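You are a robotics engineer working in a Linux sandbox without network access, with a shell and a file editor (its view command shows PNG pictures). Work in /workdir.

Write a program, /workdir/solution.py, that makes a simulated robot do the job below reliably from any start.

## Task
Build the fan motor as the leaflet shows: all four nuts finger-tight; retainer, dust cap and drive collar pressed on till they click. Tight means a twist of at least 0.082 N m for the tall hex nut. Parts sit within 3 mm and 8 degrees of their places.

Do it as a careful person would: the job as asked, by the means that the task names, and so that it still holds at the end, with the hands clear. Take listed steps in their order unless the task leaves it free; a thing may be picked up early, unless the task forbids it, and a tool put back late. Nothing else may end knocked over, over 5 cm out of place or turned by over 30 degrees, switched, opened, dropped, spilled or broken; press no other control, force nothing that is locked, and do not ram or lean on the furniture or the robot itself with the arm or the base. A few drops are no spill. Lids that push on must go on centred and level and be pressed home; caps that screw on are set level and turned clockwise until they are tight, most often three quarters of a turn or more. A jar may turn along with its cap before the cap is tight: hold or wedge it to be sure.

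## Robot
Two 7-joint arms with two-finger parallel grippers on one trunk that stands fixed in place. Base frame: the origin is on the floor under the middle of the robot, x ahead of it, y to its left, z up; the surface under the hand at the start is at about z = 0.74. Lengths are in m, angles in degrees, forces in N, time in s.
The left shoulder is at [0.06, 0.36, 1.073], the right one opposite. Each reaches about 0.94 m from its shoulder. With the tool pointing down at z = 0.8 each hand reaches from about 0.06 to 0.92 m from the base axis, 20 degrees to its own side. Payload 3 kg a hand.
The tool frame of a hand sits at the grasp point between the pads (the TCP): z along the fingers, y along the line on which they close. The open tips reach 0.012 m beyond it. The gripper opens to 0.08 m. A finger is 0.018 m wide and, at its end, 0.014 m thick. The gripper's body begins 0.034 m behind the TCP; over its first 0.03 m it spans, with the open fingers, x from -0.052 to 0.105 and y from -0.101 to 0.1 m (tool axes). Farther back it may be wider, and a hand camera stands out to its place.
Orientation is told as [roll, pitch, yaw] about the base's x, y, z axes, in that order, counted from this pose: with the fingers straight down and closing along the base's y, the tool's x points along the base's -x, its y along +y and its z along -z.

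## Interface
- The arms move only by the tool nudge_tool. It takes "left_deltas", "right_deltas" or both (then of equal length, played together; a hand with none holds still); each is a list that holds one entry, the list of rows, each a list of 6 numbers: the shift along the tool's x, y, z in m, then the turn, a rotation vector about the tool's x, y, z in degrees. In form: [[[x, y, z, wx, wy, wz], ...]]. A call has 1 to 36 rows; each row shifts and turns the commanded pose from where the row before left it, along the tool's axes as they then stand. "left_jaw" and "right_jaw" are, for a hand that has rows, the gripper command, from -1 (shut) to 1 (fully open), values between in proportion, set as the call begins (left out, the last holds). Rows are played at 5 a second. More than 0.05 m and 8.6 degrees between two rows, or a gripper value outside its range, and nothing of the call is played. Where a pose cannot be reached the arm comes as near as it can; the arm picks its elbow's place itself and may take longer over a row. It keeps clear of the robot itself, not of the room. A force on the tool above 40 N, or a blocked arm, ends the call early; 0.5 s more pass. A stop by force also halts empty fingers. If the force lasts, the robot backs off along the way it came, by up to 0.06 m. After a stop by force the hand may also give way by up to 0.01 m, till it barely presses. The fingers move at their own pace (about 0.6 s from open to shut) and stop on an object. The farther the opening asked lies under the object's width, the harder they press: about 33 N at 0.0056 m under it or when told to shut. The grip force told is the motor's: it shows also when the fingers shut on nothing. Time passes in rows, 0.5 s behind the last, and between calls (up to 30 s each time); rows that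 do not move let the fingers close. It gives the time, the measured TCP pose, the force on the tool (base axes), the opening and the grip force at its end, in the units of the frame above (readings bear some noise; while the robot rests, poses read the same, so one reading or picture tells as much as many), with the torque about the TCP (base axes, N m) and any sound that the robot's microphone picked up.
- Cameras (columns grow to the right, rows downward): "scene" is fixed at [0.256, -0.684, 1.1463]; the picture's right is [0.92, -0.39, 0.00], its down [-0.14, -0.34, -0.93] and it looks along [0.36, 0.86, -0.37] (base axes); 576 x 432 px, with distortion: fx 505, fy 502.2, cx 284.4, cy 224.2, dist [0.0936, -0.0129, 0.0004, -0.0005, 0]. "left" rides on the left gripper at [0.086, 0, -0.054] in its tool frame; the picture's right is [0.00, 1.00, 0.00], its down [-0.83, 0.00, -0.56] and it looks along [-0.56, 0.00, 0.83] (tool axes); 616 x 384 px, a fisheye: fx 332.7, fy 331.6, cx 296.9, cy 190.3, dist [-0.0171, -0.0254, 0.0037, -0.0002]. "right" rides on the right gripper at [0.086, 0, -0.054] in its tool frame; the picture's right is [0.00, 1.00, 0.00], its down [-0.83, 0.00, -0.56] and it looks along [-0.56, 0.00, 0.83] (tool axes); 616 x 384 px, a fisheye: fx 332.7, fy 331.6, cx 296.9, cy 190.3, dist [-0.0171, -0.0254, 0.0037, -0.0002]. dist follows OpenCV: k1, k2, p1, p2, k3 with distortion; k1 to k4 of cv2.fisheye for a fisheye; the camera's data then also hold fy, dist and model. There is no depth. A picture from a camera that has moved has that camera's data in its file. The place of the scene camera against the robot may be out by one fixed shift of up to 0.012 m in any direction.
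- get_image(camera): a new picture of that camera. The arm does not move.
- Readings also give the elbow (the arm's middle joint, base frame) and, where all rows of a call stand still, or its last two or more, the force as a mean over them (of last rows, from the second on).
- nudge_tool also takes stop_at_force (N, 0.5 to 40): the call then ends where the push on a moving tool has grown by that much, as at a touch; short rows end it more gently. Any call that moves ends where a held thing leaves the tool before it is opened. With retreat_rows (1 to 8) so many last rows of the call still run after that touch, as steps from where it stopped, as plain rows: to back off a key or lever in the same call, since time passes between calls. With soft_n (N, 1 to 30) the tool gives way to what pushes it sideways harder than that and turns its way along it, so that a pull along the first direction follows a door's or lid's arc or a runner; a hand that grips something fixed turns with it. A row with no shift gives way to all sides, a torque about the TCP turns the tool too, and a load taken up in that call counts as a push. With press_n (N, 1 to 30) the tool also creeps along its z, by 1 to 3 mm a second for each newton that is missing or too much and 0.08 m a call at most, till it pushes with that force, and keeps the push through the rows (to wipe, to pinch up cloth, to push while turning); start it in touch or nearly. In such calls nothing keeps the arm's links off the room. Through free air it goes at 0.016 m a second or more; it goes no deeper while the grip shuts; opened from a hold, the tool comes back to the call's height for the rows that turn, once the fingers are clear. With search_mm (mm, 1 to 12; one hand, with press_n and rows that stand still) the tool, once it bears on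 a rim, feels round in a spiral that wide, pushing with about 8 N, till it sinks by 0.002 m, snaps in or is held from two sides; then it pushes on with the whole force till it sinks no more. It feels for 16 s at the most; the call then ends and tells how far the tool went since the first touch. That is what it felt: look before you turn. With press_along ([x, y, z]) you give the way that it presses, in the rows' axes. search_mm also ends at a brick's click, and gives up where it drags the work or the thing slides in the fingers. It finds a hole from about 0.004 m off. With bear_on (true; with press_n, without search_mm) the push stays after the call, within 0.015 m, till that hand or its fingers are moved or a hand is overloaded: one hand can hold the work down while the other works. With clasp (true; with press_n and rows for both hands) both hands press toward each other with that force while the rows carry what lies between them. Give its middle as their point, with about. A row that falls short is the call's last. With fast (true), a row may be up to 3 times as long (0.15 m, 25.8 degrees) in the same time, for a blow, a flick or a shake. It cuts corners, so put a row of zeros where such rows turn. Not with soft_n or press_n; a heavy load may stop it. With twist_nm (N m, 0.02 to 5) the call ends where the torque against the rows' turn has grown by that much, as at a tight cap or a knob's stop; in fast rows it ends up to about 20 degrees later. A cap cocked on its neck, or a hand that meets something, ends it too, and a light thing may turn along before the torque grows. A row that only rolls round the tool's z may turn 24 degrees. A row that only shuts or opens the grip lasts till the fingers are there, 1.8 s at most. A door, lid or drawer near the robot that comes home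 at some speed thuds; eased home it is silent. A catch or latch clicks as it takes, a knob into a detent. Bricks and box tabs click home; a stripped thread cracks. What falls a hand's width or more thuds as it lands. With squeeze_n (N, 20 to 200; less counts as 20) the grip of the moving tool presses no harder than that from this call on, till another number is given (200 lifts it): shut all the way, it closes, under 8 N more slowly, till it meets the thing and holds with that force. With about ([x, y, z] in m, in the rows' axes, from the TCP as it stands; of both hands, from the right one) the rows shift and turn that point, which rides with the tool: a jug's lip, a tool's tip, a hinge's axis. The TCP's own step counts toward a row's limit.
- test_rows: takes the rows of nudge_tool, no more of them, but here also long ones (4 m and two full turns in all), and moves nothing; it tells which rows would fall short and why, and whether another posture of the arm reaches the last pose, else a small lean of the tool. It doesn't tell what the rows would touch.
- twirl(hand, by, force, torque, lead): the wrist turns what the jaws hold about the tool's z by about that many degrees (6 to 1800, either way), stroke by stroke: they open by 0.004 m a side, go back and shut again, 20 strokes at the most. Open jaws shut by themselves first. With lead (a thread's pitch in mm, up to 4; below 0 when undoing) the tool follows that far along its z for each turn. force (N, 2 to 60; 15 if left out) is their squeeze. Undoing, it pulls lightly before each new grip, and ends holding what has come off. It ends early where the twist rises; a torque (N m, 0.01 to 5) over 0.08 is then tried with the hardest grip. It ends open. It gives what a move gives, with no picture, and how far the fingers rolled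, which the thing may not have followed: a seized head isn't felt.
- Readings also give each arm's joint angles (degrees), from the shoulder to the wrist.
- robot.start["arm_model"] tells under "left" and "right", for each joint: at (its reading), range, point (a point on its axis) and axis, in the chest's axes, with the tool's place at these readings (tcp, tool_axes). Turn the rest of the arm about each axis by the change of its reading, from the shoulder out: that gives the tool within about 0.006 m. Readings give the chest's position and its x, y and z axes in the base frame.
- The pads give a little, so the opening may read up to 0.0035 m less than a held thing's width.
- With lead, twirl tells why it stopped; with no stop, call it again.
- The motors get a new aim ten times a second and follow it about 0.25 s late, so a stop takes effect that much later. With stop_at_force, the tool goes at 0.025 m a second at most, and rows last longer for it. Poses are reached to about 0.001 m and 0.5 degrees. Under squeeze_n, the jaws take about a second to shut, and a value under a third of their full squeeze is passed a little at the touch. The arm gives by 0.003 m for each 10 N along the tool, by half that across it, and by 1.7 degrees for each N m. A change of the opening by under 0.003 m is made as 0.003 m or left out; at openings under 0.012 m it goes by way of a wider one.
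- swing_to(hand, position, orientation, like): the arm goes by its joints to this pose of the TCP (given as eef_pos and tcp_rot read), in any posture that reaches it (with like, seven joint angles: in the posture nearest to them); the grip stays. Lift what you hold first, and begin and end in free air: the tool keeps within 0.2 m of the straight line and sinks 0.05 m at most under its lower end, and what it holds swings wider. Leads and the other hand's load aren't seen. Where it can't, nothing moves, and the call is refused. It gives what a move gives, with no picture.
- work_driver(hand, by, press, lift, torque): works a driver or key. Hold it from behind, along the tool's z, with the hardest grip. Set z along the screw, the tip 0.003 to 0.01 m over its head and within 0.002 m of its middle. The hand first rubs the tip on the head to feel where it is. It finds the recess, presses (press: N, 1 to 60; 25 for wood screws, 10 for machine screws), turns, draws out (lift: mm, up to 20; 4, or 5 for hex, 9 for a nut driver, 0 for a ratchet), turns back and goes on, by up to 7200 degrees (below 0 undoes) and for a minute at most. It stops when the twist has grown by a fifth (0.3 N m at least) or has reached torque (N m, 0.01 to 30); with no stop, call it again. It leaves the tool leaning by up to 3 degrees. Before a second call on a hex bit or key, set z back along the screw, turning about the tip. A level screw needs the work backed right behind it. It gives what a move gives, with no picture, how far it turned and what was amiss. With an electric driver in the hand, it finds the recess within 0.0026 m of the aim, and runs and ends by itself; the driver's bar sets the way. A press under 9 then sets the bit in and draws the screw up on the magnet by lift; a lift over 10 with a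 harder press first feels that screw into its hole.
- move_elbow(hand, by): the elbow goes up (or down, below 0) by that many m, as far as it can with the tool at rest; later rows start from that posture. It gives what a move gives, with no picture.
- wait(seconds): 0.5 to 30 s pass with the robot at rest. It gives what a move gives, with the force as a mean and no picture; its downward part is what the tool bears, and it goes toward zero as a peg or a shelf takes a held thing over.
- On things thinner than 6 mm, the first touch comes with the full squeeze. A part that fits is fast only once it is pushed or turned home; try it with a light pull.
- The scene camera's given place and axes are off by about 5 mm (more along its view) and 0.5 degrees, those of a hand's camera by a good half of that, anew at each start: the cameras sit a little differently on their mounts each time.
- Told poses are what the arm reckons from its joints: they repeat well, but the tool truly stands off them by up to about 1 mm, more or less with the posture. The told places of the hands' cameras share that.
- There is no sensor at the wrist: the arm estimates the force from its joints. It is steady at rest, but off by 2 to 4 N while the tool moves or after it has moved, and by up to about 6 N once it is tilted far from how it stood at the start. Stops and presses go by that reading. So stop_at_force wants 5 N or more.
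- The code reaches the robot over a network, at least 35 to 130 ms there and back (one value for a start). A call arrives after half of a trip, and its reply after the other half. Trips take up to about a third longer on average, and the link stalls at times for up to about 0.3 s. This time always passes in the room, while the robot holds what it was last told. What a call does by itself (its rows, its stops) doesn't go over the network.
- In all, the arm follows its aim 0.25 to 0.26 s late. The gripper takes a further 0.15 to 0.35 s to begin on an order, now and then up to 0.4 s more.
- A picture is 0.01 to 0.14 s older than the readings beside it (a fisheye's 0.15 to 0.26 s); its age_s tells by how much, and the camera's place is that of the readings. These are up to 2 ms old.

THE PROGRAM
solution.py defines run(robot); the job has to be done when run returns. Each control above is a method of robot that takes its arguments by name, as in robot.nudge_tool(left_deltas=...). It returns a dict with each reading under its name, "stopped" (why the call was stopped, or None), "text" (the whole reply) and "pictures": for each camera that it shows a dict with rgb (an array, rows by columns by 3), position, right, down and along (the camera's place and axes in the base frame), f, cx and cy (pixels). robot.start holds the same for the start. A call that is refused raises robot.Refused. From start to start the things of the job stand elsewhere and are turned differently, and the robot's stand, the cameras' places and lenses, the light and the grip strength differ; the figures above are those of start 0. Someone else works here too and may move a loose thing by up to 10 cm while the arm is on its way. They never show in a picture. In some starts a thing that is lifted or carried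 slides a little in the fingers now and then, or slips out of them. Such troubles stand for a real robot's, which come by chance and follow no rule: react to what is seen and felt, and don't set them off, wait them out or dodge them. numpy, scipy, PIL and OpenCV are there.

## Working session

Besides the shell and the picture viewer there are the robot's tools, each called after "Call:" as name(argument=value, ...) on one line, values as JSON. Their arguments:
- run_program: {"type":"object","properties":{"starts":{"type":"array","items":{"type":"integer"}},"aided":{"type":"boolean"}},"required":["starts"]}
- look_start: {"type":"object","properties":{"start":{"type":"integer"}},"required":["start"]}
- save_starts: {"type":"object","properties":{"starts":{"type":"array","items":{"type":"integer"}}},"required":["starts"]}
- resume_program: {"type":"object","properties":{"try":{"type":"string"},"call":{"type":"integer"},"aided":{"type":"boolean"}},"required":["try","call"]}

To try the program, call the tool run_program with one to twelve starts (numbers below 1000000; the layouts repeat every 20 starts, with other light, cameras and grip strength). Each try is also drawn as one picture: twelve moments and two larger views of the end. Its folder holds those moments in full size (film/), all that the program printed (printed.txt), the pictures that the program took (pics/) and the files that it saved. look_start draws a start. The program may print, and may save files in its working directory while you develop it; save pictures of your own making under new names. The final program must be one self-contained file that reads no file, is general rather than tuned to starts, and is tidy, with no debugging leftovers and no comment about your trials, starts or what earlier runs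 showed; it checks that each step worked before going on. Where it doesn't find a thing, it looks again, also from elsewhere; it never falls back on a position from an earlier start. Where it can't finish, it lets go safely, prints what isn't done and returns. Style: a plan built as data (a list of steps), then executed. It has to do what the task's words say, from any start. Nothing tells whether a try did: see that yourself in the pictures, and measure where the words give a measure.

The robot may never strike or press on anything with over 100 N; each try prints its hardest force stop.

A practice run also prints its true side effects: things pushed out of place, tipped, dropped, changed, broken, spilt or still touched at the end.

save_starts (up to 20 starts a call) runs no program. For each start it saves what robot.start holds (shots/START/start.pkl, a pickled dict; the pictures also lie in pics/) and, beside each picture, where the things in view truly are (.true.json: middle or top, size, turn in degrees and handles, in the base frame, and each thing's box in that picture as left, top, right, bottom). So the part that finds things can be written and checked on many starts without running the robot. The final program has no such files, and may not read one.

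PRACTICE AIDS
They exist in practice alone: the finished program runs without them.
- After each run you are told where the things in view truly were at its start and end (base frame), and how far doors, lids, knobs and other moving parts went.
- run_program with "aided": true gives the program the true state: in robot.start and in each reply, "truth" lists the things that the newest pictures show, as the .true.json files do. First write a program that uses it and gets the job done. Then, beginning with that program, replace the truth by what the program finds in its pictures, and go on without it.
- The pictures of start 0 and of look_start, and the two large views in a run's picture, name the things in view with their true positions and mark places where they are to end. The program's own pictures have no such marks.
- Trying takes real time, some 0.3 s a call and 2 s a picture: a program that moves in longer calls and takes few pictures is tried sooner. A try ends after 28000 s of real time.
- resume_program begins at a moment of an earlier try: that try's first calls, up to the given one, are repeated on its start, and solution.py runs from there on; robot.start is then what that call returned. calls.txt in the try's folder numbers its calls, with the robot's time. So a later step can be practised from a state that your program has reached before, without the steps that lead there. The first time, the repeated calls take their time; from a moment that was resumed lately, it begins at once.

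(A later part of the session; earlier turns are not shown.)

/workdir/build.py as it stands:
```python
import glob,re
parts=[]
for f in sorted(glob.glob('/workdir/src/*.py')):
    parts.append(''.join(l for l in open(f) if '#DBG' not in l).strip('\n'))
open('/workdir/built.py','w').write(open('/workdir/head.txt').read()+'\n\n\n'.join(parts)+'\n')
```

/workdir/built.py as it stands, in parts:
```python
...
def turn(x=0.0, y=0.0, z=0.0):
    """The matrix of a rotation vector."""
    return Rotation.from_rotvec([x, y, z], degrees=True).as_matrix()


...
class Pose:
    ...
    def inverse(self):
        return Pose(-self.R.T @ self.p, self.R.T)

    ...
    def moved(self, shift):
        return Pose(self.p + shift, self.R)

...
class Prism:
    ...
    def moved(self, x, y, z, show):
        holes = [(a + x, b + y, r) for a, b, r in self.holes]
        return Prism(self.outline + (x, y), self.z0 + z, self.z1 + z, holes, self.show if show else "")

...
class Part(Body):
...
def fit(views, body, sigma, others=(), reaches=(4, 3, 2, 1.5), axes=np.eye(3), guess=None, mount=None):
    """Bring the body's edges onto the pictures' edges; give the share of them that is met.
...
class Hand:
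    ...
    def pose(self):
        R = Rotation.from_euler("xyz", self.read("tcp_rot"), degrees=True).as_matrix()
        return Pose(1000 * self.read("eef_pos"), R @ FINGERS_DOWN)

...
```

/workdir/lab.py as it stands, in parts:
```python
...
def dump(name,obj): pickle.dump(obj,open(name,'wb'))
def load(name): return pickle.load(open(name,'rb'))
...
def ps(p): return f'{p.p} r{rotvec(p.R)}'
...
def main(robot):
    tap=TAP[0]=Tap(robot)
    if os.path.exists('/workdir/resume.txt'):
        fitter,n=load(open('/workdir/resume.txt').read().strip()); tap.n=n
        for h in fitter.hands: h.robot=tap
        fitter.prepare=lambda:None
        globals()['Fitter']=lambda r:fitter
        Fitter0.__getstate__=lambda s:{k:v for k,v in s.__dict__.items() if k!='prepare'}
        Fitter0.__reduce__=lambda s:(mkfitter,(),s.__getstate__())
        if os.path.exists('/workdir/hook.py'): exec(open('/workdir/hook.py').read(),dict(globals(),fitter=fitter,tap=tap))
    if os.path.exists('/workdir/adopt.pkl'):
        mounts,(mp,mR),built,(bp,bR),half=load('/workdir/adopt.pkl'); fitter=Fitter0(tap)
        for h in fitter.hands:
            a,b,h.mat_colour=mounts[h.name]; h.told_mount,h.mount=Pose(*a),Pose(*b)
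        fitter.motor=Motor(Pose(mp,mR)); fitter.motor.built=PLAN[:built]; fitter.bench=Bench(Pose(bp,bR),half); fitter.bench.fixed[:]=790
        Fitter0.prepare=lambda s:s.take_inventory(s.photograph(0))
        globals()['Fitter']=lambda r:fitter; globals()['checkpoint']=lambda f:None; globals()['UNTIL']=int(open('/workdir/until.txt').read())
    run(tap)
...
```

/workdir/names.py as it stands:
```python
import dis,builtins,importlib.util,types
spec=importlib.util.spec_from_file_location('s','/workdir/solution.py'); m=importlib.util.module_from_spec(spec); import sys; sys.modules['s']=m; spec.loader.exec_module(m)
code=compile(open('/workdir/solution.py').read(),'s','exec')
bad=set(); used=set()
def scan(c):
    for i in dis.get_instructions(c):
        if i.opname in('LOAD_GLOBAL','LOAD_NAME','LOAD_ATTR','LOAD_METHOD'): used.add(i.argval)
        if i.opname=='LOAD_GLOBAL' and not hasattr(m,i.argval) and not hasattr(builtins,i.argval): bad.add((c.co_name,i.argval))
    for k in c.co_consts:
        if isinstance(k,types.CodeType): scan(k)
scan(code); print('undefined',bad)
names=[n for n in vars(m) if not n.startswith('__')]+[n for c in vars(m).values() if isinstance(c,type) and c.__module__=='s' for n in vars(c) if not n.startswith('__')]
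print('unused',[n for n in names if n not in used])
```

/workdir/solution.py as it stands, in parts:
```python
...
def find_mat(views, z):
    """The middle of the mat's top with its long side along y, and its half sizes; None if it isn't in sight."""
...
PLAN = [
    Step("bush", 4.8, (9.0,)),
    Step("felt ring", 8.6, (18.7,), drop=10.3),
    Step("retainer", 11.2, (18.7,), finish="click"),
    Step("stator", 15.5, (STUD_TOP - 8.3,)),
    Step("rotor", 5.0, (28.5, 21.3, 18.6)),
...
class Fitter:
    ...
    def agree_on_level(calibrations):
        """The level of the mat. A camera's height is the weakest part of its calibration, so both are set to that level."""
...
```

```bash
cd /workdir && cat > t48.py <<'E'
from lab import *
for s in sys.argv[1:]:
    D=load(f'runs/041_start{s}/cal.pkl')
    for views,name,p,yaw,m in D['cal']:
        hand=views[0].hand
        print(s,hand.name,name,views[0].focal,views[0].centre,views[0].dist)
        f0=views[0].focal.copy()
        for k in (0.96,0.97,0.98,0.99,1,1.01,1.02,1.03,1.04):
            for v in views: v.focal=f0*k
            hand.mount=m if isinstance(m,Pose) else Pose(*m)
            hand.mount=hand.mount.moved(-hand.mount.R[:,2]*(k-1)*180)
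            part=Part(name,Pose(p,turn(z=yaw)))
            sh=fit(views,part,(20,20,20,.2,.2,5),reaches=(8,6,4,3,2,1.5,1.5),mount=(6,6,6,.3,.3,.3))
            print('   ',k,'%.3f'%sh,part.pose.p,ps(hand.told_mount.inverse()*hand.mount))
E
python t48.py 102 76 117
```

```text
102 left base [332.7 331.6] [296.9 190.3] [-0.02 -0.03  0.   -0.  ]
    0.96 0.777 [686.68 -50.25 748.01] [-2.94 -1.45  8.02] r[-0.46  0.11  0.55]
    0.97 0.799 [686.69 -50.26 747.98] [-2.8  -1.41  6.2 ] r[-0.45  0.07  0.55]
    0.98 0.819 [686.7  -50.27 747.94] [-2.7  -1.33  4.36] r[-0.42  0.04  0.55]
    0.99 0.833 [686.71 -50.28 747.87] [-2.63 -1.27  2.52] r[-0.39  0.02  0.54]
    1 0.837 [686.72 -50.29 747.8 ] [-2.6  -1.17  0.66] r[-0.36  0.01  0.55]
    1.01 0.840 [686.73 -50.29 747.73] [-2.59 -1.07 -1.2 ] r[-0.32  0.01  0.55]
    1.02 0.845 [686.75 -50.29 747.68] [-2.62 -0.95 -3.04] r[-0.28  0.01  0.55]
    1.03 0.844 [686.76 -50.29 747.62] [-2.58 -0.88 -4.87] r[-0.26  0.    0.56]
    1.04 0.830 [686.77 -50.28 747.59] [-2.57 -0.85 -6.71] r[-0.25 -0.    0.58]
102 right base [332.7 331.6] [296.9 190.3] [-0.02 -0.03  0.   -0.  ]
    0.96 0.711 [686.97 -49.51 750.42] [-1.19  0.94 16.31] r[-0.4  -0.32  0.06]
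    0.97 0.722 [686.99 -49.51 750.32] [-1.26  1.12 14.64] r[-0.32 -0.29  0.05]
    0.98 0.742 [687.01 -49.5  750.27] [-1.3   1.28 12.92] r[-0.27 -0.27  0.03]
    0.99 0.753 [687.03 -49.49 750.21] [-1.36  1.42 11.2 ] r[-0.22 -0.25  0.03]
    1 0.757 [687.05 -49.48 750.13] [-1.4   1.49  9.47] r[-0.19 -0.23  0.04]
    1.01 0.755 [687.08 -49.46 750.05] [-1.53  1.53  7.77] r[-0.17 -0.18  0.05]
    1.02 0.735 [687.1  -49.45 749.96] [-1.67  1.53  6.06] r[-0.17 -0.14  0.08]
    1.03 0.733 [687.12 -49.45 749.92] [-1.81  1.5   4.33] r[-0.18 -0.09  0.09]
    1.04 0.721 [687.13 -49.45 749.85] [-1.94  1.47  2.61] r[-0.18 -0.04  0.1 ]
76 right base [332.7 331.6] [296.9 190.3] [-0.02 -0.03  0.   -0.  ]
    0.96 0.797 [636.46  50.37 748.1 ] [ 0.19 -2.64  3.76] r[-0.29  0.23  0.15]
    0.97 0.824 [636.47  50.37 748.06] [ 0.01 -2.74  1.91] r[-0.32  0.28  0.15]
    0.98 0.842 [636.49  50.36 748.  ] [-0.09 -2.75  0.06] r[-0.32  0.31  0.15]
    0.99 0.857 [636.5   50.36 747.92] [-0.16 -2.69 -1.79] r[-0.29  0.33  0.15]
    1 0.861 [636.51  50.36 747.84] [-0.24 -2.56 -3.65] r[-0.24  0.35  0.15]
    1.01 0.870 [636.52  50.36 747.75] [-0.28 -2.43 -5.55] r[-0.2   0.36  0.14]
    1.02 0.868 [636.53  50.36 747.69] [-0.28 -2.3  -7.45] r[-0.15  0.36  0.14]
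    1.03 0.867 [636.55  50.36 747.61] [-0.29 -2.19 -9.33] r[-0.12  0.36  0.12]
    1.04 0.860 [636.56  50.36 747.56] [ -0.4   -2.06 -11.22] r[-0.08  0.39  0.12]
76 left base [332.7 331.6] [296.9 190.3] [-0.02 -0.03  0.   -0.  ]
    0.96 0.692 [637.48  50.15 749.27] [ 1.31 -2.56  8.73] r[-0.42  0.39 -0.25]
    0.97 0.707 [637.5   50.16 749.25] [ 1.3  -2.45  6.93] r[-0.39  0.38 -0.23]
    0.98 0.718 [637.52  50.16 749.21] [ 1.29 -2.31  5.12] r[-0.34  0.38 -0.22]
    0.99 0.726 [637.53  50.18 749.15] [ 1.29 -2.14  3.31] r[-0.28  0.38 -0.21]
    1 0.734 [637.55  50.18 749.08] [ 1.27 -1.99  1.5 ] r[-0.23  0.38 -0.2 ]
    1.01 0.736 [637.56  50.19 749.  ] [ 1.24 -1.87 -0.33] r[-0.18  0.38 -0.2 ]
    1.02 0.738 [637.58  50.19 748.89] [ 1.27 -1.83 -2.13] r[-0.16  0.37 -0.2 ]
    1.03 0.731 [637.59  50.19 748.83] [ 1.3  -1.84 -3.97] r[-0.16  0.36 -0.2 ]
    1.04 0.722 [637.6   50.19 748.77] [ 1.38 -1.81 -5.78] r[-0.15  0.33 -0.2 ]
117 right base [332.7 331.6] [296.9 190.3] [-0.02 -0.03  0.   -0.  ]
    0.96 0.745 [587.09  50.29 747.98] [ 1.19 -2.88  7.77] r[-0.17  0.28  0.  ]
    0.97 0.772 [587.1   50.3  747.91] [ 1.17 -2.99  5.96] r[-0.2   0.28  0.  ]
    0.98 0.784 [587.1   50.28 747.91] [ 1.22 -2.93  4.08] r[-0.19  0.27 -0.  ]
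    0.99 0.794 [587.12  50.28 747.85] [ 1.27 -2.92  2.23] r[-0.18  0.25 -0.01]
    1 0.803 [587.13  50.29 747.75] [ 1.29 -2.86  0.39] r[-0.15  0.24 -0.01]
    1.01 0.810 [587.14  50.3  747.68] [ 1.32 -2.82 -1.47] r[-0.14  0.23 -0.01]
    1.02 0.816 [587.15  50.31 747.56] [ 1.36 -2.81 -3.31] r[-0.12  0.22 -0.01]
    1.03 0.809 [587.16  50.31 747.49] [ 1.37 -2.71 -5.17] r[-0.09  0.22 -0.02]
    1.04 0.797 [587.18  50.31 747.42] [ 1.33 -2.64 -6.99] r[-0.07  0.23 -0.03]
117 left base [332.7 331.6] [296.9 190.3] [-0.02 -0.03  0.   -0.  ]
    0.96 0.732 [586.82  50.14 747.9 ] [ 0.36 -0.27 10.78] r[-0.33  0.18  0.26]
    0.97 0.747 [586.84  50.14 747.85] [ 0.48 -0.14  9.03] r[-0.28  0.14  0.28]
    0.98 0.758 [586.86  50.14 747.76] [0.53 0.04 7.25] r[-0.22  0.13  0.27]
    0.99 0.766 [586.87  50.14 747.67] [0.52 0.26 5.5 ] r[-0.14  0.13  0.27]
    1 0.777 [586.89  50.14 747.6 ] [0.51 0.47 3.69] r[-0.07  0.13  0.27]
    1.01 0.782 [586.9   50.13 747.56] [0.53 0.61 1.85] r[-0.03  0.12  0.26]
    1.02 0.782 [586.92  50.14 747.52] [0.57 0.71 0.03] r[0.   0.11 0.28]
    1.03 0.776 [586.93  50.13 747.47] [ 0.62  0.81 -1.8 ] r[0.03 0.09 0.26]
    1.04 0.768 [586.94  50.14 747.47] [ 0.64  1.01 -3.63] r[0.08 0.08 0.28]
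```

```bash
cd /workdir && sed -n 260,650p src/h_fitter.py
```

```text
                yaw = next(survey_yaws, None)
                if yaw is None:
                    break
                self.take_inventory(self.photograph(yaw))
        raise Trouble(f"no {step.name} could be taken")

    def pick(self, hand, part, grasp):
        """Take the part, if it is still where it was seen."""
        def followed():
            spin = rotvec(part.pose.R @ planned.pose.R.T)[2] * (part.kind.period > 0 or part.pose.tilt > 4)
            return Pose(part.middle + turn(z=spin) @ (grasp.pose.p - planned.middle), turn(z=spin) @ grasp.pose.R)

        planned, others = Part(part.name, part.pose), [self.motor.body]
        self.travel(hand, grasp.pose.moved(vec(z=55)), grasp.opening)
        views = [hand.look()]
        sweep(views, part, grid(8, 0.7), others)
        score = fit_loose(views, part, others)
        log('hover', round(score, 2), part.middle - planned.middle, rotvec(part.pose.R @ planned.pose.R.T)); show(part.name + ' hover', views[0], [part], others)  #DBG
        self.bench.stale = score < 0.45
        if self.bench.stale or np.linalg.norm(followed().p - grasp.pose.p) > 2.5 or abs(wrap(followed().yaw - grasp.pose.yaw)) > 5:
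            return
        hand.go(followed().moved(vec(z=50)))
        arrived = hand.go(followed(), pace=5, stop_at_force=9) and np.linalg.norm(hand.pose.p - followed().p) < 4
        if arrived:
            hand.settle(followed(), tolerance=0.5, tries=2)
            views.append(hand.look())
            score = fit_loose(views[1:], Part(part.name, part.pose), others)
            fit_loose(views if part.pose.tilt > 3 else views[1:], part, others)
            log('down', round(score, 2), part.middle - planned.middle, hand.pose.into(part.pose.p))  #DBG
        if not arrived or score < 0.3:
            self.bench.stale = True
            hand.missed.append(grasp.pose)
            hand.shift(vec(z=50), pace=10)
            return
        if np.linalg.norm((followed().p - hand.pose.p)[:2]) > 0.8:
            hand.settle(followed(), tolerance=0.5, tries=2)
        held = hand.pose.inverse() * part.pose
        hand.load, hand.width = Part(part.name, held.moved(vec(y=-held.out([0, 0, part.kind.middle])[1]))), grasp.width
        hand.origin = hand.pose, part
        self.bench.remove(part)
        hand.jaws(grasp.width - 1.7 if part.name == "felt ring" else 0)
        hand.shift(vec(z=40), pace=8, rest=3)
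        self.check_load(hand, hand.look(), leeway=1.2)

    @staticmethod
    def check_load(hand, view, leeway=0.9):
        """Measure how the part lies in the fingers; tell whether it is still as it was, for it may slide down or swing."""
        before, part, axes, pads = hand.carried, hand.carried, view.tcp.R, view.tcp.out([0, 0, 8])
        twist = 1 if part.kind.period else 0.01
        share = fit([view], part, (1, 1, 0.03, 0.3, 1, twist), axes=axes)
        slid = np.linalg.norm(part.pose.out(before.pose.into(pads)) - pads)
        hand.steady = share > 0.35 and slid < leeway
        log('load', part.name, round(share, 2), 'slid', round(slid, 2), view.tcp.into(part.pose.p), 'opening', round(hand.opening, 1), hand.read('finger_force'), hand.steady); show(part.name + ' load', view, [part])  #DBG
        for swing in range(-40, 41, 8):
            R = turn(*swing * axes[:, 1])
            other = Part(part.name, Pose(pads + R @ (before.pose.p - pads), R @ before.pose.R))
            sweep([view], other, np.outer(np.arange(0, -14, -0.4), UP))
            score = fit([view], other, (0.4, 0.5, 0.4, 0.3, 4, twist), axes=axes) - 0.15 - abs(swing) / 200
            if score > share and np.linalg.norm(view.project(other.corners) - view.project(before.corners), axis=1).max() > 5.5:
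                share, part, hand.steady = score, other, False
                log('REFIND', round(share, 2), swing, ps(view.tcp.inverse() * part.pose)); show('refind', view, [part]); keep('slide', (view, before))  #DBG
        if share > 0.3:
            hand.load = Part(part.name, view.tcp.inverse() * part.pose)
        elif hand.slack:
            hand.lose_load()
        return hand.steady

    def places_to_put(self, hand, step):
        """Poses at which the load can be let go on the mat, each with the part as it will rest; the handiest first."""
        load, mat, room = hand.load, self.bench.mat, self.room()
        (yaw_now, lean_now), leans = hand.angles(hand.aim), upright_leans(load)
        flat = lean_now if held_askew(load) else plumb_lean(load) - np.sign(plumb_lean(load) - lean_now) * load.kind.lying
        lean = leans[0] if leans else flat
        free = cv2.dilate(room.heights, disc(26)) < mat.p[2] + 1
        takers = self.fitters(step) if leans else [hand]

        def awkwardness(spot):
            own, *others = (max(0, np.linalg.norm((spot - one.shoulder)[:2]) - 660) for one in (hand, *takers))
            crowded = max(0, 130 - np.linalg.norm(spot - self.motor.pose.p)) + max(0, 30 - np.linalg.norm(spot - hand.origin[1].middle))
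            return np.linalg.norm(spot - hand.aim.p) + 3 * (own + min(others, default=0) + crowded)

        for spot in sorted((spot for spot in mat.out(grid(400, 20)) if self.bench.inset(spot) > 45), key=awkwardness):
            for yaw in (yaw_now, 0, 45, -45, 90, -90, 180, 135, -135):
                turned = Part(load.name, Pose(R=tool(yaw, lean)) * load.pose)
                rested = Part(load.name, Pose(R=turn(z=turned.pose.yaw))) if leans else turned
                part, pose = Part(load.name, rested.resting(spot, mat.p[2])), turned.resting(spot, mat.p[2]) * load.pose.inverse()
                if not free[cells(part.corners)].all() or self.bench.inset(part.corners).min() < 10 or not hand.may_reach(pose, 780, 150):
                    continue
                lift = max(0, -room.gap(pose, hand.width + 10))
                if lift < 3:
                    yield pose.moved(vec(z=lift)), part
                    if leans and leans[0] < 45:
                        break

    def put_down(self, hand, step):
        """Set the load down where it is easier to take, standing if the hand can turn it so far; else where it came from."""
        for pose, part in islice(self.places_to_put(hand, step), 60):
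            if hand.reaches(pose):
                ways = self.ways_to_take(part, step, proper=part.pose.tilt < 4)
                if any(grasp.uprights and (taker is not hand or hand.reaches(grasp.pose)) for taker, grasp in ways[:4]):
                    break
        else:
            pose, part = hand.origin
        log('PUT', part.middle, round(part.pose.tilt), np.round(hand.angles(pose)))  #DBG
        self.travel(hand, pose.moved(vec(z=22)))
        if hand.go(pose.moved(vec(z=5)), pace=2.5, stop_at_force=6):
            hand.go(pose.moved(vec(z=-1)), pace=0.7, rest=1, stop_at_force=5)
        self.bench.stale |= held_askew(hand.load)  # it may have turned between the pads
        self.let_go(hand, 12)
        hand.shift(vec(z=40), pace=8)
        self.bench.parts.append(part)

    # ------------------------------------------------------------ putting a part on the motor

    def over(self, hand, step, at, height):
        """The pose of the hand that has the load's foot at this place of the motor."""
        yaw = self.fitting_yaw(hand, step)
        if hand.load.kind.period == 90:
            yaw -= wrap(Pose(R=tool(yaw) @ hand.load.pose.R).yaw - yaw, 90)
        return Pose(self.motor.pose.out([*at, height]) - tool(yaw) @ hand.load.pose.p, tool(yaw))

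    def foot(self, hand):
        return self.motor.pose.into(hand.carried.pose.p)

    def see_motor(self, hand):
        """A picture that shows the motor. If it has been moved, the hand follows it."""
        last, place = self.motor.pose, self.motor.pose.inverse() * hand.aim
        place.p[2] = max(place.p[2], self.clear_height(hand))
        for back in (20, 80, None):
            view = hand.look()
            if self.motor.locate(view, hand.carrying):
                return view
            show('no motor', view, [self.motor.body])  #DBG
            if back:
                self.motor.pose = last
                self.travel(hand, (last * place).moved(back * hand.aim.R[:, 0] + 90 * UP))
                self.bench.stale |= self.motor.search(hand.look(), hand.carrying)
                self.travel(hand, self.motor.pose * place)
        raise Trouble("the motor is not in sight")

    def peck(self, hand, step, at, gate, offsets):
        """Try the part gently on an opening, at one offset after the other; give the place where it sank in, or None."""
        for offset in offsets:
            hand.settle(self.over(hand, step, np.add(at, offset), gate + 1.5))
            start = hand.aim
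            hand.shift(vec(z=gate - 4 - self.foot(hand)[2]), pace=0.7, rest=2)
            log('peck', gate, np.array(offset), self.foot(hand) - [*at, gate], hand.force)  #DBG
            if self.foot(hand)[2] < gate - 2.5:
                return np.add(at, offset)
            hand.go(start, pace=1.5)
        return None

    def onto_shaft(self, hand, step, height):
        """Thread the load on the shaft; give the place of the shaft's top, or None if it won't go on."""
        for attempt in range(5):
            view = self.see_motor(hand)
            if not self.check_load(hand, view):
                return None
            top = self.motor.find_shaft(view, [hand.carried])
            if top is not None:
                hand.go(self.over(hand, step, top[:2], SHAFT_TOP + 5), pace=10)
                if self.peck(hand, step, top[:2], SHAFT_TOP, PECKS[3 * max(0, attempt - 1):][:3]) is not None:
                    return top
            hand.go(self.over(hand, step, (0, 0), height + 6 * (top is None)), pace=10, rest=3)
        return None

    def insert(self, hand, step):
        """Take the load down onto the motor as far as the hand has to; tell whether it got there."""
        shadow = hand.load.prisms[0].limits.min() + 7
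        height = self.motor.top + max(12, step.on_shaft * 70 * shadow / (86 - shadow))
        at = step.at
        self.travel(hand, self.over(hand, step, at, height))
        if step.on_shaft:
            top = self.onto_shaft(hand, step, height)
            if top is None:
                return False
            if self.motor.has("bell"):
                at = np.clip(top[:2] * step.seat / SHAFT_TOP, -0.6, 0.6)
        elif self.check_load(hand, self.see_motor(hand)):
            hand.settle(self.over(hand, step, at, height - 5), tolerance=0.5, tries=2)
        else:
            return False
        for gate in step.gates:
            if self.foot(hand)[2] > gate + 5:
                hand.go(self.over(hand, step, at, gate + 4), pace=2 if step.on_shaft else 5, rest=2, stop_at_force=9)
                if not self.check_load(hand, self.see_motor(hand)) or self.foot(hand)[2] > gate + 6:
                    return False
            at = self.peck(hand, step, at, gate, PECKS)
            if at is None:
                return False
        last = step.drop or step.seat
        if self.foot(hand)[2] > last + 9:
            hand.go(self.over(hand, step, at, last + 7), pace=2.5, stop_at_force=9)
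        for _ in range(3):
            hand.go(self.over(hand, step, at, step.drop or step.seat - 2), pace=0.8, rest=1, stop_at_force=6)
            log('lowered', self.foot(hand) - [*step.at, last], hand.force, bool(hand.reply['stopped']))  #DBG
            if self.foot(hand)[2] < last + {"": 1.5, "click": 3.5, "screw": 6.5}[step.finish]:
                break
        return True

    @staticmethod
    def bear_down(hand, force, unloaded):
        """Press straight down in small steps, yielding sideways, till the force is reached or something clicks."""
        for _ in range(12):
            push = hand.force - unloaded
            if push[2] > force or hand.clicked:
                break
            hand.shift(vec(*0.17 * push[:2], -np.clip(0.35 * (force - push[2]), 1, 2.3)), pace=0.9, rest=2)

    @staticmethod
    def ease(hand):
        hand.go(Pose(hand.pose.p, hand.aim.R), pace=2.5, rest=1)

    def let_go(self, hand, play):
        self.ease(hand)
        hand.load = None
        hand.jaws(min(80, hand.width + play))

    def hover(self, hand, step, aside=(0, 0)):
        """Bring the empty hand over the step's place."""
        R = tool(self.fitting_yaw(hand, step))
        self.travel(hand, Pose(self.motor.pose.out([*step.at, HOVER]) + R @ vec(*aside), R))

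    def inspect(self, hand, step):
        """How far above its seat the step's part rests; None if it can't be made out there from any side."""
        self.rise(hand, HOVER)
        for aside in (None, (-18, 25), (-18, -25)):
            if aside:
                self.hover(hand, step, aside)
            part = self.motor.find_part(self.see_motor(hand), step)
            if part:
                return self.motor.pose.into(part.pose.p)[2] - step.seat
        return None

    def push_home(self, hand, step, gap, force):
        """Press the part down with the fingertips, astride the shaft or the stud."""
        top = max(step.seat + gap + max(prism.z1 for prism in KINDS[step.name].prisms), self.motor.top - 42)
        R = tool(self.fitting_yaw(hand, step))
        above = Pose(self.motor.pose.out([*step.at, top + TIP + 2]), R)
        hand.jaws(10.5 if self.motor.has("rotor") else 0)
        hand.settle(Pose([*above.p[:2], hand.aim.p[2]], R))
        if hand.go(above, pace=4, rest=2, stop_at_force=9):
            self.bear_down(hand, force, hand.force)
        self.ease(hand)

    # ------------------------------------------------------------ nuts

    @staticmethod
    def stroke(hand, angle, sink):
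        """Turn the nut, bearing on it by `sink` mm so that the motor stays put, and go back for the next sixth of a turn.

        Tell whether the nut is tight: it then cams the jaws apart.
        """
        tight = False
        if sink:
            hand.go(rest=5, opening=0, squeeze_n=NUT_SQUEEZE)
            width = hand.opening
            hand.shift(-sink * UP, pace=1.7)
            for _ in range(2):
                hand.roll(angle / 2)
                tight = hand.opening > width + 0.6
                log('stroke', round(angle), width, hand.opening, hand.force, hand.read('moment')[2], hand.read('finger_force'), tight)  #DBG
                if tight:
                    hand.roll(-6)
                    break
            hand.shift(sink * UP, pace=1.7)
        else:
            hand.roll(angle, wait=3, opening=0)
        hand.roll(0 if tight else -60, wait=3, opening=NUT_OPENING, squeeze_n=200)
        return tight

    def screw(self, hand, step):
        """Run the nut down and tighten it, a sixth of a turn at a time, as the shaft leaves no room for more."""
        if globals().get('NOSCREW'): return True  #DBG
        strokes = 0
        hand.jaws(NUT_OPENING)
        while strokes < 2 * NUT_FREE_STROKES:
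            hand.go(Pose(self.motor.pose.out([*step.at, NUT_TIPS + TIP]), tool(self.fitting_yaw(hand, step))), rest=2)
            nut, yaw = self.motor.find_part(self.see_motor(hand), step), self.fitting_yaw(hand, step)
            if nut is None:
                return False
            gap, lag = self.motor.pose.into(nut.pose.p)[2] - step.seat, (yaw - nut.pose.yaw + 6) % 60 - 6
            hand.settle(Pose([*nut.pose.p[:2], self.motor.floor + NUT_TIPS + TIP], tool(yaw - lag)), tolerance=0.4, tries=2)
            free = min(11, NUT_FREE_STROKES - strokes, int((gap - 0.5) / NUT_STROKE))
            log('NUT', strokes, round(gap, 2), round(lag, 1), free)  #DBG
            for sink in [2.4] if strokes == 0 else [0] * free if free > 1 else [NUT_SINK] * 3:
                tight, strokes, lag = self.stroke(hand, 60 - lag, sink), strokes + 1, 0
                if tight: log('TIGHT', strokes)  #DBG
                if tight and gap < HOME_GAP:
                    return True
                if tight:  # it caught on something on its way down, so look at it again
                    break
        return False

    # ------------------------------------------------------------ a step of the leaflet

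    def set_on(self, step):
        """Fetch a part and set it on the motor; give the hand that did it, or None if the part had to be put down again."""
        hand = self.fetch(step)
        if not self.insert(hand, step):
            self.rise(hand, self.clear_height(hand))
            self.put_down(hand, step)
            return None
        if step.finish == "click":
            self.bear_down(hand, 33, hand.force * (1, 1, 0))
            log('pressed', self.foot(hand), hand.force, hand.clicked)  #DBG
        self.let_go(hand, 7)
        return hand

    def take_off(self, hand, step):
        """Lift off a ring that sits cocked on its bush, and put it down."""
        ring, width = Part(step.name, self.motor.part(step).pose.moved(vec(z=step.gates[-1] - 3 - step.seat))), KINDS[step.name].width
        self.hover(hand, step)
        hand.jaws(width + 12)
        grip = Pose(ring.pose.p + TIP * UP, hand.aim.R)
        if hand.go(grip.moved(vec(z=3)), pace=4, rest=1, stop_at_force=9):
            hand.settle(grip)
            hand.load, hand.width = Part(step.name, hand.pose.inverse() * ring.pose), width
            hand.jaws(width - 2.2)
            hand.shift(vec(z=self.motor.top - step.seat), pace=2.5)
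            self.rise(hand, HOVER + 15)
            self.check_load(hand, hand.look())
            self.put_down(hand, step)

    def left_the_bench(self, step, attempt):
        """Look the bench over afresh; tell whether a part for the step is missing from it."""
        self.take_inventory(self.photograph(SURVEY_YAWS[attempt % 3]))
        self.strays.add(step.name)
        return self.short_of(step)

    def carry_out(self, step):
        cocked = False
        for attempt in range(12 if self.fitters(step) else 0):
            for one in self.hands:
                one.clicked = False
            try:
                hand = self.take_off(hand, step) if cocked else self.set_on(step)
            except Dropped as slip:
                above = np.linalg.norm(self.motor.pose.into(slip.part.pose.p)[:2] - step.at) < 12
                hand = self.fitters(step)[0] if self.left_the_bench(step, attempt) and above else None
                if hand:  # the part may have fallen into its place
                    self.hover(hand, step)
            if hand is None:
                cocked = False
                continue
            tight = step.finish != "screw" or self.screw(hand, step)
            gap = self.inspect(hand, step)
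            if globals().get('NOSCREW') and step.name == 'nut' and gap: gap = 0  #DBG
            if gap is None:
                cocked = self.left_the_bench(step, attempt) and step.name == "felt ring" and not cocked
                continue
            if not tight:
                raise Trouble("a nut could not be tightened")
            if gap > 1.8 or step.finish == "click" and not hand.clicked:
                self.push_home(hand, step, gap, 33 if step.finish == "click" else 8)
                gap = self.inspect(hand, step)
            if gap is None or gap > HOME_GAP:
                raise Trouble(f"the {step.name} does not go home")
            if step.finish == "click" and not hand.clicked:
                print(f"The {step.name} sits home, but no click was heard.")
            self.motor.built.append(step)
            return
        raise Trouble(f"the {step.name} could not be put on")

    def stand_clear(self):
        """Put down whatever is held and take both hands away."""
        for hand in sorted(self.hands, key=lambda hand: hand.load is None):
            with suppress(Trouble, hand.robot.Refused):
                if hand.load:
                    self.rise(hand, self.clear_height(hand))
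                    self.put_down(hand, PLAN[len(self.motor.built)])
            with suppress(Trouble, hand.robot.Refused):
                self.travel(hand, hand.home)


def run(robot):
    fitter = Fitter(robot)
    try:
        fitter.prepare()
        for step in PLAN:
            if [s is step for s in PLAN].index(True) < len(fitter.motor.built): continue  #DBG
            if len(fitter.motor.built) >= globals().get('UNTIL', 99): break  #DBG
            log('STEP', step.name, robot.n, max(h.reply['t'] for h in fitter.hands), time.strftime('%H:%M:%S')); checkpoint(fitter)  #DBG
            fitter.carry_out(step)
        print("The motor is built.")
    except Exception as trouble:  # whatever it is, the hands have to let go and leave
        import traceback; log(traceback.format_exc())  #DBG
        done = len(fitter.motor.built) if fitter.motor else 0
        print(f"Stopped: {trouble}. Not done: {', '.join(step.name for step in PLAN[done:])}.")
    fitter.stand_clear()
```

```bash
cd /workdir && cat src/f_room.py; cat t46.py; cat until.txt; cat devsol.py; tail -5 runs/039_start117/calls.txt; cat runs/039_start117/printed.txt; ls runs/039_start117 runs/040_start102
```

```text
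# ---------------------------------------------------------------- room for the hand, and ways to hold a part

def skin_points(x0, x1, y0, y1, z0, z1, step=5):
    """Points all over the faces of a box."""
    ticks = [np.linspace(a, b, int(abs(b - a) / step) + 2) for a, b in ((x0, x1), (y0, y1), (z0, z1))]
    points = np.stack(np.meshgrid(*ticks), -1).reshape(-1, 3)
    return points[((points == points.min(0)) | (points == points.max(0))).any(1)]


PALM = np.vstack([skin_points(*limits) for limits in (
    (-21, 21, -102, 102, -55, -34, 8), (-27, 27, -102, 102, -112, -55, 8), (-56, -20, -17, 17, -86, -45, 8),
    (78, 112, -15, 15, -92, -49, 8), (25, 85, -7, 7, -100, -70, 8), (-46, 46, -46, 46, -260, -115, 12))])


@lru_cache
def finger_points(opening):
    return np.vstack([skin_points(*np.c_[shape.corners.min(0), shape.corners.max(0)].ravel(), 4)
                      for shape in finger_shapes(opening)])


class Room:
    """How high the bench is built up everywhere, with the margins that fingers, palm and travel need.

    Unknown things are mapped generously; trim takes that many mm off them again.
    """

    def __init__(self, fixed, bodies, trim=0):
        self.heights = cv2.erode(fixed, disc(trim))
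        for body in bodies:
            for prism in body.prisms:
                corners = body.pose.out(prism.corners)
                stamp(self.heights, corners, corners[:, 2].max(), 3 if np.ptp(body.corners[:, 2]) > 100 else 0)
        self.for_fingers = cv2.dilate(self.heights, disc(2)) + 0.8
        self.for_palm = cv2.dilate(self.heights, disc(7)) + 5

    def gap(self, pose, opening):
        """How far the hand could sink from this pose."""
        clouds = (pose.out(finger_points(round(opening))), self.for_fingers), (pose.out(PALM), self.for_palm)
        return min((points[:, 2] - chart[cells(points)]).min() for points, chart in clouds)

    def hides(self, part, eye):
        foot = vec(*part.middle[:2], part.corners[:, 2].min())
        line = foot + np.outer(np.arange(6, 100, 2), unit(eye - foot))
        return (self.heights[cells(line)] > line[:, 2]).any()

    def travel_height(self, path, opening, load):
        """The height of the TCP at which hand and load pass well over everything along the path."""
        chart = cv2.dilate(self.heights, np.ones((41, 41), np.uint8)) + 16
        cloud = np.vstack([PALM, finger_points(round(opening)), *([load.corners] if load else [])])
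        clouds = [(pose.p[2], pose.out(cloud)) for pose in path]
        return max(z + (chart[cells(points)] - points[:, 2]).max() for z, points in clouds)


@dataclass
class Grasp:
    pose: Pose
    width: float
    opening: float
    proper: bool    # whether the part is then held as it has to be for fitting
    uprights: bool  # whether it can then be set down standing
    cost: float


def plumb_lean(load):
    """The lean of the tool at which the part held is upright."""
    return np.degrees(np.arctan2(load.pose.R[0, 2], -load.pose.R[2, 2]))


def held_askew(load):
    """Whether a fallen part is pinched other than square across; it can then only be carried as it lies."""
    return load.kind.lying > 0 and abs(load.pose.R[1, 2]) > 0.35


def upright_leans(load):
    """The leans of the tool at which the part held can be let go on the mat and will stand, the safest first."""
    if held_askew(load):
        return []
    exact, spare = plumb_lean(load), 0 if load.name == "rotor" else 18 if load.radius < 6.5 else 27
    leans = []
    for lean in exact - np.sign(exact) * np.arange(0, min(spare, abs(exact)) + 1, 3):
        up = tool(0, lean)[2]
        floor, drop = (load.corners @ up).min(), 0.5 if load.name == "rotor" else 2.5
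        if (PALM @ up).min() > floor + 6 and (finger_points(0) @ up).min() > floor + 1 - drop:
            leans.append(lean)
    return leans


def pinches(part, proper):
    """The places to pinch a part: each a point, the width there, a yaw of the tool, and a line for the pads to cover."""
    kind, tilt, along = part.kind, part.pose.tilt, heading(part.pose.R[:, 2])
    if kind.period == 90 or proper and kind.period:
        yaws = part.pose.yaw + np.arange(0, 360, kind.period)
    else:
        yaws = np.arange(0, 360, 10) if tilt <= 4 else along + np.array([0, 180])
    holds = [(kind.tips + 4 if tilt < 60 else kind.middle, kind.width)]
    if part.name == "rotor" and tilt > 20:
        holds = [(kind.middle, 2 * part.radius), (70, kind.width), (90, kind.width)]
    for (height, width), yaw in product(holds, yaws):
        prism = next(prism for prism in part.prisms[::-1] if abs(2 * prism.limits.min() - width) < 1)
        yield part.pose.out([0, 0, height]), width, yaw, part.pose.out(np.outer(np.arange(prism.z0, prism.z1, 0.25), UP))
    if part.name != "rotor" and kind.lying and tilt >= 60:  # askew, or by its ends
        face = part.middle + np.outer(np.arange(1 - kind.width / 2, kind.width / 2 - 1, 0.25), UP)
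        for yaw in (along + half + skew for half in (0, 180) for skew in range(30, 151, 15)):
            yield part.middle, np.ptp(part.corners @ tool(yaw)[:, 1]), yaw, face


def grasps(part, room, proper, usable):
    """The ways to take a part that leave room for the hand: the proper ones, or else any that will move it."""
    kind, tilt = part.kind, part.pose.tilt
    if proper and tilt > 4:
        return
    leans, slides = ([0], [0]) if proper else (range(-30, 55, 5), (0, -3, 3, -6, 6))
    for (point, width, yaw, line), lean in product(pinches(part, proper), leans):
        R = tool(yaw, lean)
        middle = Pose(point - R @ (0, 0, 8), R)
        if not usable(middle):
            continue
        starts = [(slide, middle.moved(slide * tool(yaw)[:, 0])) for slide in slides]
        for (slide, start), play in product((pair for pair in starts if room.gap(pair[1], width) > -16), (14, 7)):
            opening = min(80.0, width + play + 2 * (part.name == "nut"))
            lift = max(0, -room.gap(start, opening) - 0.8 * (kind.tips < 1))  # for a thin part, the tips touch down
            pose = start.moved(vec(z=lift))
            load, axis = Part(part.name, pose.inverse() * part.pose), pose.into(line)
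            depths = axis[(np.abs(axis[:, 0]) < 8.5) & (axis[:, 2] < TIP - 0.5) & (axis[:, 2] > -10), 2]
            if len(depths) < 10 or depths.min() > TIP - 2.5 or proper and lift > 0.3 + max(0, -kind.tips):
                continue
            cost = (14 - play) / 2 + max(0, 4 - room.gap(pose.moved(vec(z=12)), opening + 6) / 3)
            choices = proper or len(upright_leans(load))
            if not proper:
                cost += abs(lean) / 6 + abs(slide) / 2 + 2 * max(0, depths.min() - 7) + max(0, 6 - len(depths) / 4)
                cost += -0.7 * choices if choices else 60 + 15 * held_askew(load)
                cost += abs(wrap(yaw - part.pose.yaw, kind.period)) / 5 if kind.period and tilt <= 4 else 0
            yield Grasp(pose, min(width, kind.width) if held_askew(load) else width, opening, proper, bool(choices), cost)
            if tilt <= 4:
                break
from lab import *
import lab
views,B,M=load('runs/040_start102/survey1.pkl'); print(len(views))
T=[('bush',597,-133,0),('bell',677,-200,7.8),('sleeve',795,-89,0),('sleeve',805,-281,0),('sleeve',729,-247,0),('sleeve',763,-409,0),('cap',804,-364,0),('spacer',693,335,0)]
for name in('right','left'):
    vs=[v for v in views if v.hand.name==name]; h=vs[0].hand; print(name,len(vs),ps(h.told_mount.inverse()*h.mount),h.mount.p-h.told_mount.p,vs[0].focal,vs[0].centre,vs[0].dist)
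    for n,x,y,z in T:
        out=[]
        for v in vs:
            p=Part(n,Pose([x,y,748+z]))
            if not v.shows(p.middle) or np.linalg.norm(v.camera.p-p.middle)>175: continue
            sweep([v],p,grid(6,.5)); s=fit_loose([v],p); out.append('%d:%.1f,%.1f(%.2f)'%(v.tcp.yaw,p.pose.p[0]-x,p.pose.p[1]-y,s))
        if out: print('  ',n,x,y,' '.join(out[:7]))
6
import sys
sys.path.insert(0, '/workdir')
import lab
def run(robot):
    lab.main(robot)
1650 2473.7 s get_image
1651 2479.1 s nudge_tool
1652 2480.2 s nudge_tool
1653 2483.8 s nudge_tool
1654 2484.9 s nudge_tool
Stopped: no nut could be taken. Not done: nut, bush, felt ring, cap, collar.
runs/039_start117:
calls.txt
film.png
printed.txt
solution.py

runs/040_start102:
calls.txt
film.png
log.txt
ov00.jpg
printed.txt
solution.py
survey1.pkl
vw
```

```bash
cd /workdir && cat > t49.py <<'E'
from lab import *
D=load('runs/041_start117/cal.pkl')
cals=[]
for views,name,p,yaw,m in D['cal']:
    hand=views[0].hand; hand.mount=m if isinstance(m,Pose) else Pose(*m)
    cals.append((views,Part(name,Pose(p,turn(z=yaw)))))
level=Fitter.agree_on_level(cals); print(level)
mat,half=find_mat(D['views'],level); print(ps(mat),half)
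t=lambda p:(p.p,p.R)
hands={v[0].hand.name:v[0].hand for v,_ in cals}
print([v.hand is hands[v.hand.name] for v in D['views']][:3])
pickle.dump(({n:(t(h.told_mount),t(h.mount),h.mat_colour) for n,h in hands.items()},(np.array([590,48,level]),turn(z=-6)),13,t(mat),half),open('adopt.pkl','wb'))
print([s.name for s in PLAN],PLAN[13])
E
python t49.py; echo 14 > until.txt; sed -n 1230,1245p runs/039_start117/calls.txt; cp devsol.py solution.py
```

```text
747.7690525869651
[551.5   50.   747.77] r[0. 0. 0.] [174.  389.5]
[True, True, True]
['bush', 'felt ring', 'retainer', 'stator', 'rotor', 'washer', 'spacer', 'sleeve', 'sleeve', 'sleeve', 'sleeve', 'bell', 'nut', 'nut', 'nut', 'nut', 'bush', 'felt ring', 'cap', 'collar'] Step(name='nut', seat=65.15, gates=(75.6,), at=(-23.2, -23.2), on_shaft=False, drop=0.0, finish='screw')
1230 1911.0 s nudge_tool
1231 1911.1 s get_image
1232 1911.1 s test_rows
1233 1913.7 s nudge_tool
1234 1917.1 s nudge_tool
1235 1921.4 s swing_to
1236 1925.0 s nudge_tool
1237 1926.2 s nudge_tool
1238 1928.8 s nudge_tool
1239 1928.8 s get_image
1240 1937.8 s nudge_tool
1241 1939.0 s nudge_tool
1242 1939.0 s get_image
1243 1940.5 s nudge_tool
1244 1941.7 s nudge_tool
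1245 1941.8 s get_image
```

```bash
cd /workdir && sed -i 's/turn(z=-6)),13,/turn(z=-6)),15,/' t49.py && python t49.py >/dev/null && echo 16 > until.txt && sed -i "s/globals()\['checkpoint'\]=lambda f:None;/globals()['checkpoint']=lambda f:None; globals()['NOSCREW']=True;/" lab.py && grep -n NOSCREW lab.py | cut -c1-120
```

```text
78:        globals()['Fitter']=lambda r:fitter; globals()['checkpoint']=lambda f:None; globals()['NOSCREW']=True; global
```

Call:
resume_program(try="039_start117", call=1239)

```text
start 117: the program ran to its end; ended at 2277 s after 251 calls; force stops 0; side effects: none; picture: runs/042_start117/film.png
truly, at the start (base frame, m): bronze bush middle [0.641, 0.34, 0.755], turned -16.0 degrees; felt ring middle [0.432, 0.429, 0.752], turned -143.0 degrees; bronze bush middle [0.507, -0.093, 0.755], turned 131.0 degrees; felt ring middle [0.701, -0.275, 0.752], turned 154.0 degrees; wound stator middle [0.534, 0.182, 0.765], turned 178.0 degrees; motor rotor middle [0.657, 0.154, 0.801], turned 34.0 degrees; thrust washer middle [0.447, 0.35, 0.757], turned -90.0 degrees; shaft spacer middle [0.445, 0.211, 0.755], turned -116.0 degrees; front end bell middle [0.577, -0.1, 0.762], turned -90.0 degrees; stud sleeve middle [0.449, -0.045, 0.757], turned -179.0 degrees; stud sleeve middle [0.501, 0.113, 0.757], turned -154.0 degrees; stud sleeve middle [0.5, -0.266, 0.757], turned 66.0 degrees; stud sleeve middle [0.498, -0.173, 0.757], turned -160.0 degrees; bush retainer middle [0.402, 0.126, 0.753], turned 149.0 degrees; tall hex nut middle [0.445, -0.163, 0.754], turned 6.0 degrees; tall hex nut middle [0.682, -0.051, 0.754], turned -166.0 degrees
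truly, at the end (base frame, m): bronze bush middle [0.642, 0.34, 0.755], turned -16.0 degrees; felt ring middle [0.433, 0.429, 0.752], turned -143.0 degrees; wound stator middle [0.591, 0.047, 0.781], turned 174.0 degrees; motor rotor middle [0.59, 0.047, 0.806], turned 28.0 degrees; thrust washer middle [0.59, 0.047, 0.792], turned -96.0 degrees; shaft spacer middle [0.591, 0.047, 0.801], turned -123.0 degrees; front end bell middle [0.59, 0.047, 0.815], turned -96.0 degrees; stud sleeve middle [0.566, 0.027, 0.799], turned 176.0 degrees; stud sleeve middle [0.57, 0.073, 0.799], turned 61.0 degrees; stud sleeve middle [0.611, 0.022, 0.799], turned -165.0 degrees; tall hex nut middle [0.57, 0.073, 0.825], turned 68.0 degrees; tall hex nut middle [0.616, 0.068, 0.82], turned -40.0 degrees; tall hex nut middle [0.565, 0.027, 0.82], turned -102.0 degrees; tall hex nut middle [0.611, 0.022, 0.82], turned -75.0 degrees; dust cap middle [0.704, 0.022, 0.753], turned 127.0 degrees; drive collar middle [0.511, 0.04, 0.753], turned -49.0 degrees
The motor is built.
```

```bash
cd /workdir; rm adopt.pkl; grep -v '^ #' runs/042_start117/log.txt | grep -v '\[ov' | cut -c1-330 | head -60
```

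```text
doubtful [('felt ring', [433.0, 429.0, 752.0], 0, -92, np.float64(0.84)), ('nut', [543.0, -95.0, 754.0], 90, -142, np.float64(0.75))]
after [('felt ring', [432.0, 429.0, 752.0], 0, 115, np.float64(0.86)), ('nut', [544.0, -95.0, 754.0], 90, -142, np.float64(0.74))]
inventory Counter() cap 704,22,753 /0 0.83; felt ring 432,429,752 /0 0.86; collar 510,40,753 /0 0.84; bush 641,340,755 /0 0.91; nut 544,-95,754 /90 0.74
STEP nut 80 2028.9 12:46:52
CHOICE nut [543.96 -95.35 753.85] 90 right [-7.  0.] False 75.0
hover 0.84 [0.01 0.28 0.  ] [ 0.   -0.    0.92]
down 0.68 [-0.04  0.32  0.  ] [-4.26  3.21  8.35]
load nut 0.72 slid 0.23 [-4.01  4.28  7.76] opening 16.2 33.4 True
PUT [511.5  -90.   754.01] 91 [-6. -0.]
doubtful [('felt ring', [433.0, 429.0, 752.0], 0, -98, np.float64(0.84)), ('nut', [511.0, -90.0, 754.0], 90, -141, np.float64(0.65))]
after [('felt ring', [432.0, 429.0, 752.0], 0, 0, np.float64(0.84)), ('nut', [512.0, -91.0, 754.0], 90, -141, np.float64(0.66))]
inventory Counter() cap 704,22,753 /0 0.84; collar 510,40,753 /0 0.89; felt ring 432,429,752 /0 0.84; bush 641,340,755 /0 0.89; nut 512,-91,754 /90 0.66
CHOICE nut [511.83 -90.55 753.87] 90 right [ 39. -25.] False 3.1
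hover 0.8 [ 0.04 -0.02  0.  ] [ 0.   -0.   -0.85]
down 0.59 [ 0.03 -0.02  0.  ] [-4.72 -0.57 12.66]
load nut 0.63 slid 0.71 [-5.34 -0.07 12.66] opening 12.6 34.1 True
PUT [491.5  -70.   753.77] 0 [180.  43.]
CHOICE nut [491.5  -70.   753.77] 0 right [28.  0.] True 0.0
hover 0.89 [-3.3   0.42 -0.  ] [0.   0.   2.09]
CHOICE nut [488.2  -69.58 753.77] 0 right [-30.   0.] True 0.0
hover 0.84 [0.1  0.05 0.  ] [ 0.   -0.   -0.07]
down 0.83 [ 0.29 -0.23  0.  ] [-0.04  0.13 16.83]
load nut 0.9 slid 0.16 [ 0.19  0.02 16.83] opening 11.4 34.0 True
motor 0.88 [590.86  46.85 747.78] -6.4
load nut 0.94 slid 0.19 [-0.1   0.08 16.83] opening 11.4 33.8 True
motor 0.81 [590.9   46.99 747.78] -6.45
load nut 0.98 slid 0.11 [ 0.05  0.07 16.83] opening 11.4 34.3 True
peck 75.6 [0 0] [-0.2  -0.1  -3.61] [2.6 0.5 1.7]
lowered [-0.19 -0.2   5.64] [2.7 0.6 2.3] True
motor 0.79 [590.7   47.24 747.77] -6.16
find nut [0.63, 0.42, 0.62, 0.59, 0.8, 0.47, 0.81, 0.81] [-23.11  23.3   70.22] 34.0
```

```bash
cd /workdir && ls adopt.pkl resume.txt hook.py 2>&1 | cut -c1-60; python build.py && cp built.py solution.py && python names.py && cp -r src src_043 && cp solution.py v/sol043.py && grep -nE 'DBG|log\(|show\(|keep\(|open\(|pickle|truth|globals' solution.py; sed -n 1,40p solution.py; nproc; free -g; df -h /workdir | tail -1
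```

```text
ls: cannot access 'adopt.pkl': No such file or directory
ls: cannot access 'resume.txt': No such file or directory
ls: cannot access 'hook.py': No such file or directory
undefined set()
unused ['run']
290:        red, green, blue = np.moveaxis(2 * np.log(self.tones[where]), -1, 0)
"""Build the fan motor from the loose parts on the bench, in the order of the leaflet (PLAN).

The hand cameras photograph the mat and are calibrated on the base. Parts are found by fitting their shapes to the
edges in the pictures. For each step a part is fetched (stood up or regrasped if need be), measured in the fingers,
tried gently on its hole, stud or shaft, pressed or screwed home, and inspected before the next step begins.
"""
from collections import Counter
from contextlib import suppress
from dataclasses import dataclass
from functools import cached_property, lru_cache
from itertools import islice, product

import cv2
import numpy as np
from scipy.spatial.transform import Rotation

# ---------------------------------------------------------------- geometry (mm, degrees)

UP = np.array([0.0, 0.0, 1.0])
FINGERS_DOWN = np.diag([-1.0, 1.0, -1.0])


def vec(x=0.0, y=0.0, z=0.0):
    return np.array([x, y, z], float)


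def unit(v):
    return v / (np.linalg.norm(v, axis=-1, keepdims=True) + 1e-12)


def turn(x=0.0, y=0.0, z=0.0):
    """The matrix of a rotation vector."""
    return Rotation.from_rotvec([x, y, z], degrees=True).as_matrix()


def rotvec(R):
    return Rotation.from_matrix(R).as_rotvec(degrees=True)


def wrap(angle, period=360.0):
2
               total        used        free      shared  buff/cache   available
Mem:               3           0           3           0           0           3
Swap:              0           0           0
/dev/vda        252G   11G   72G  13% /
```

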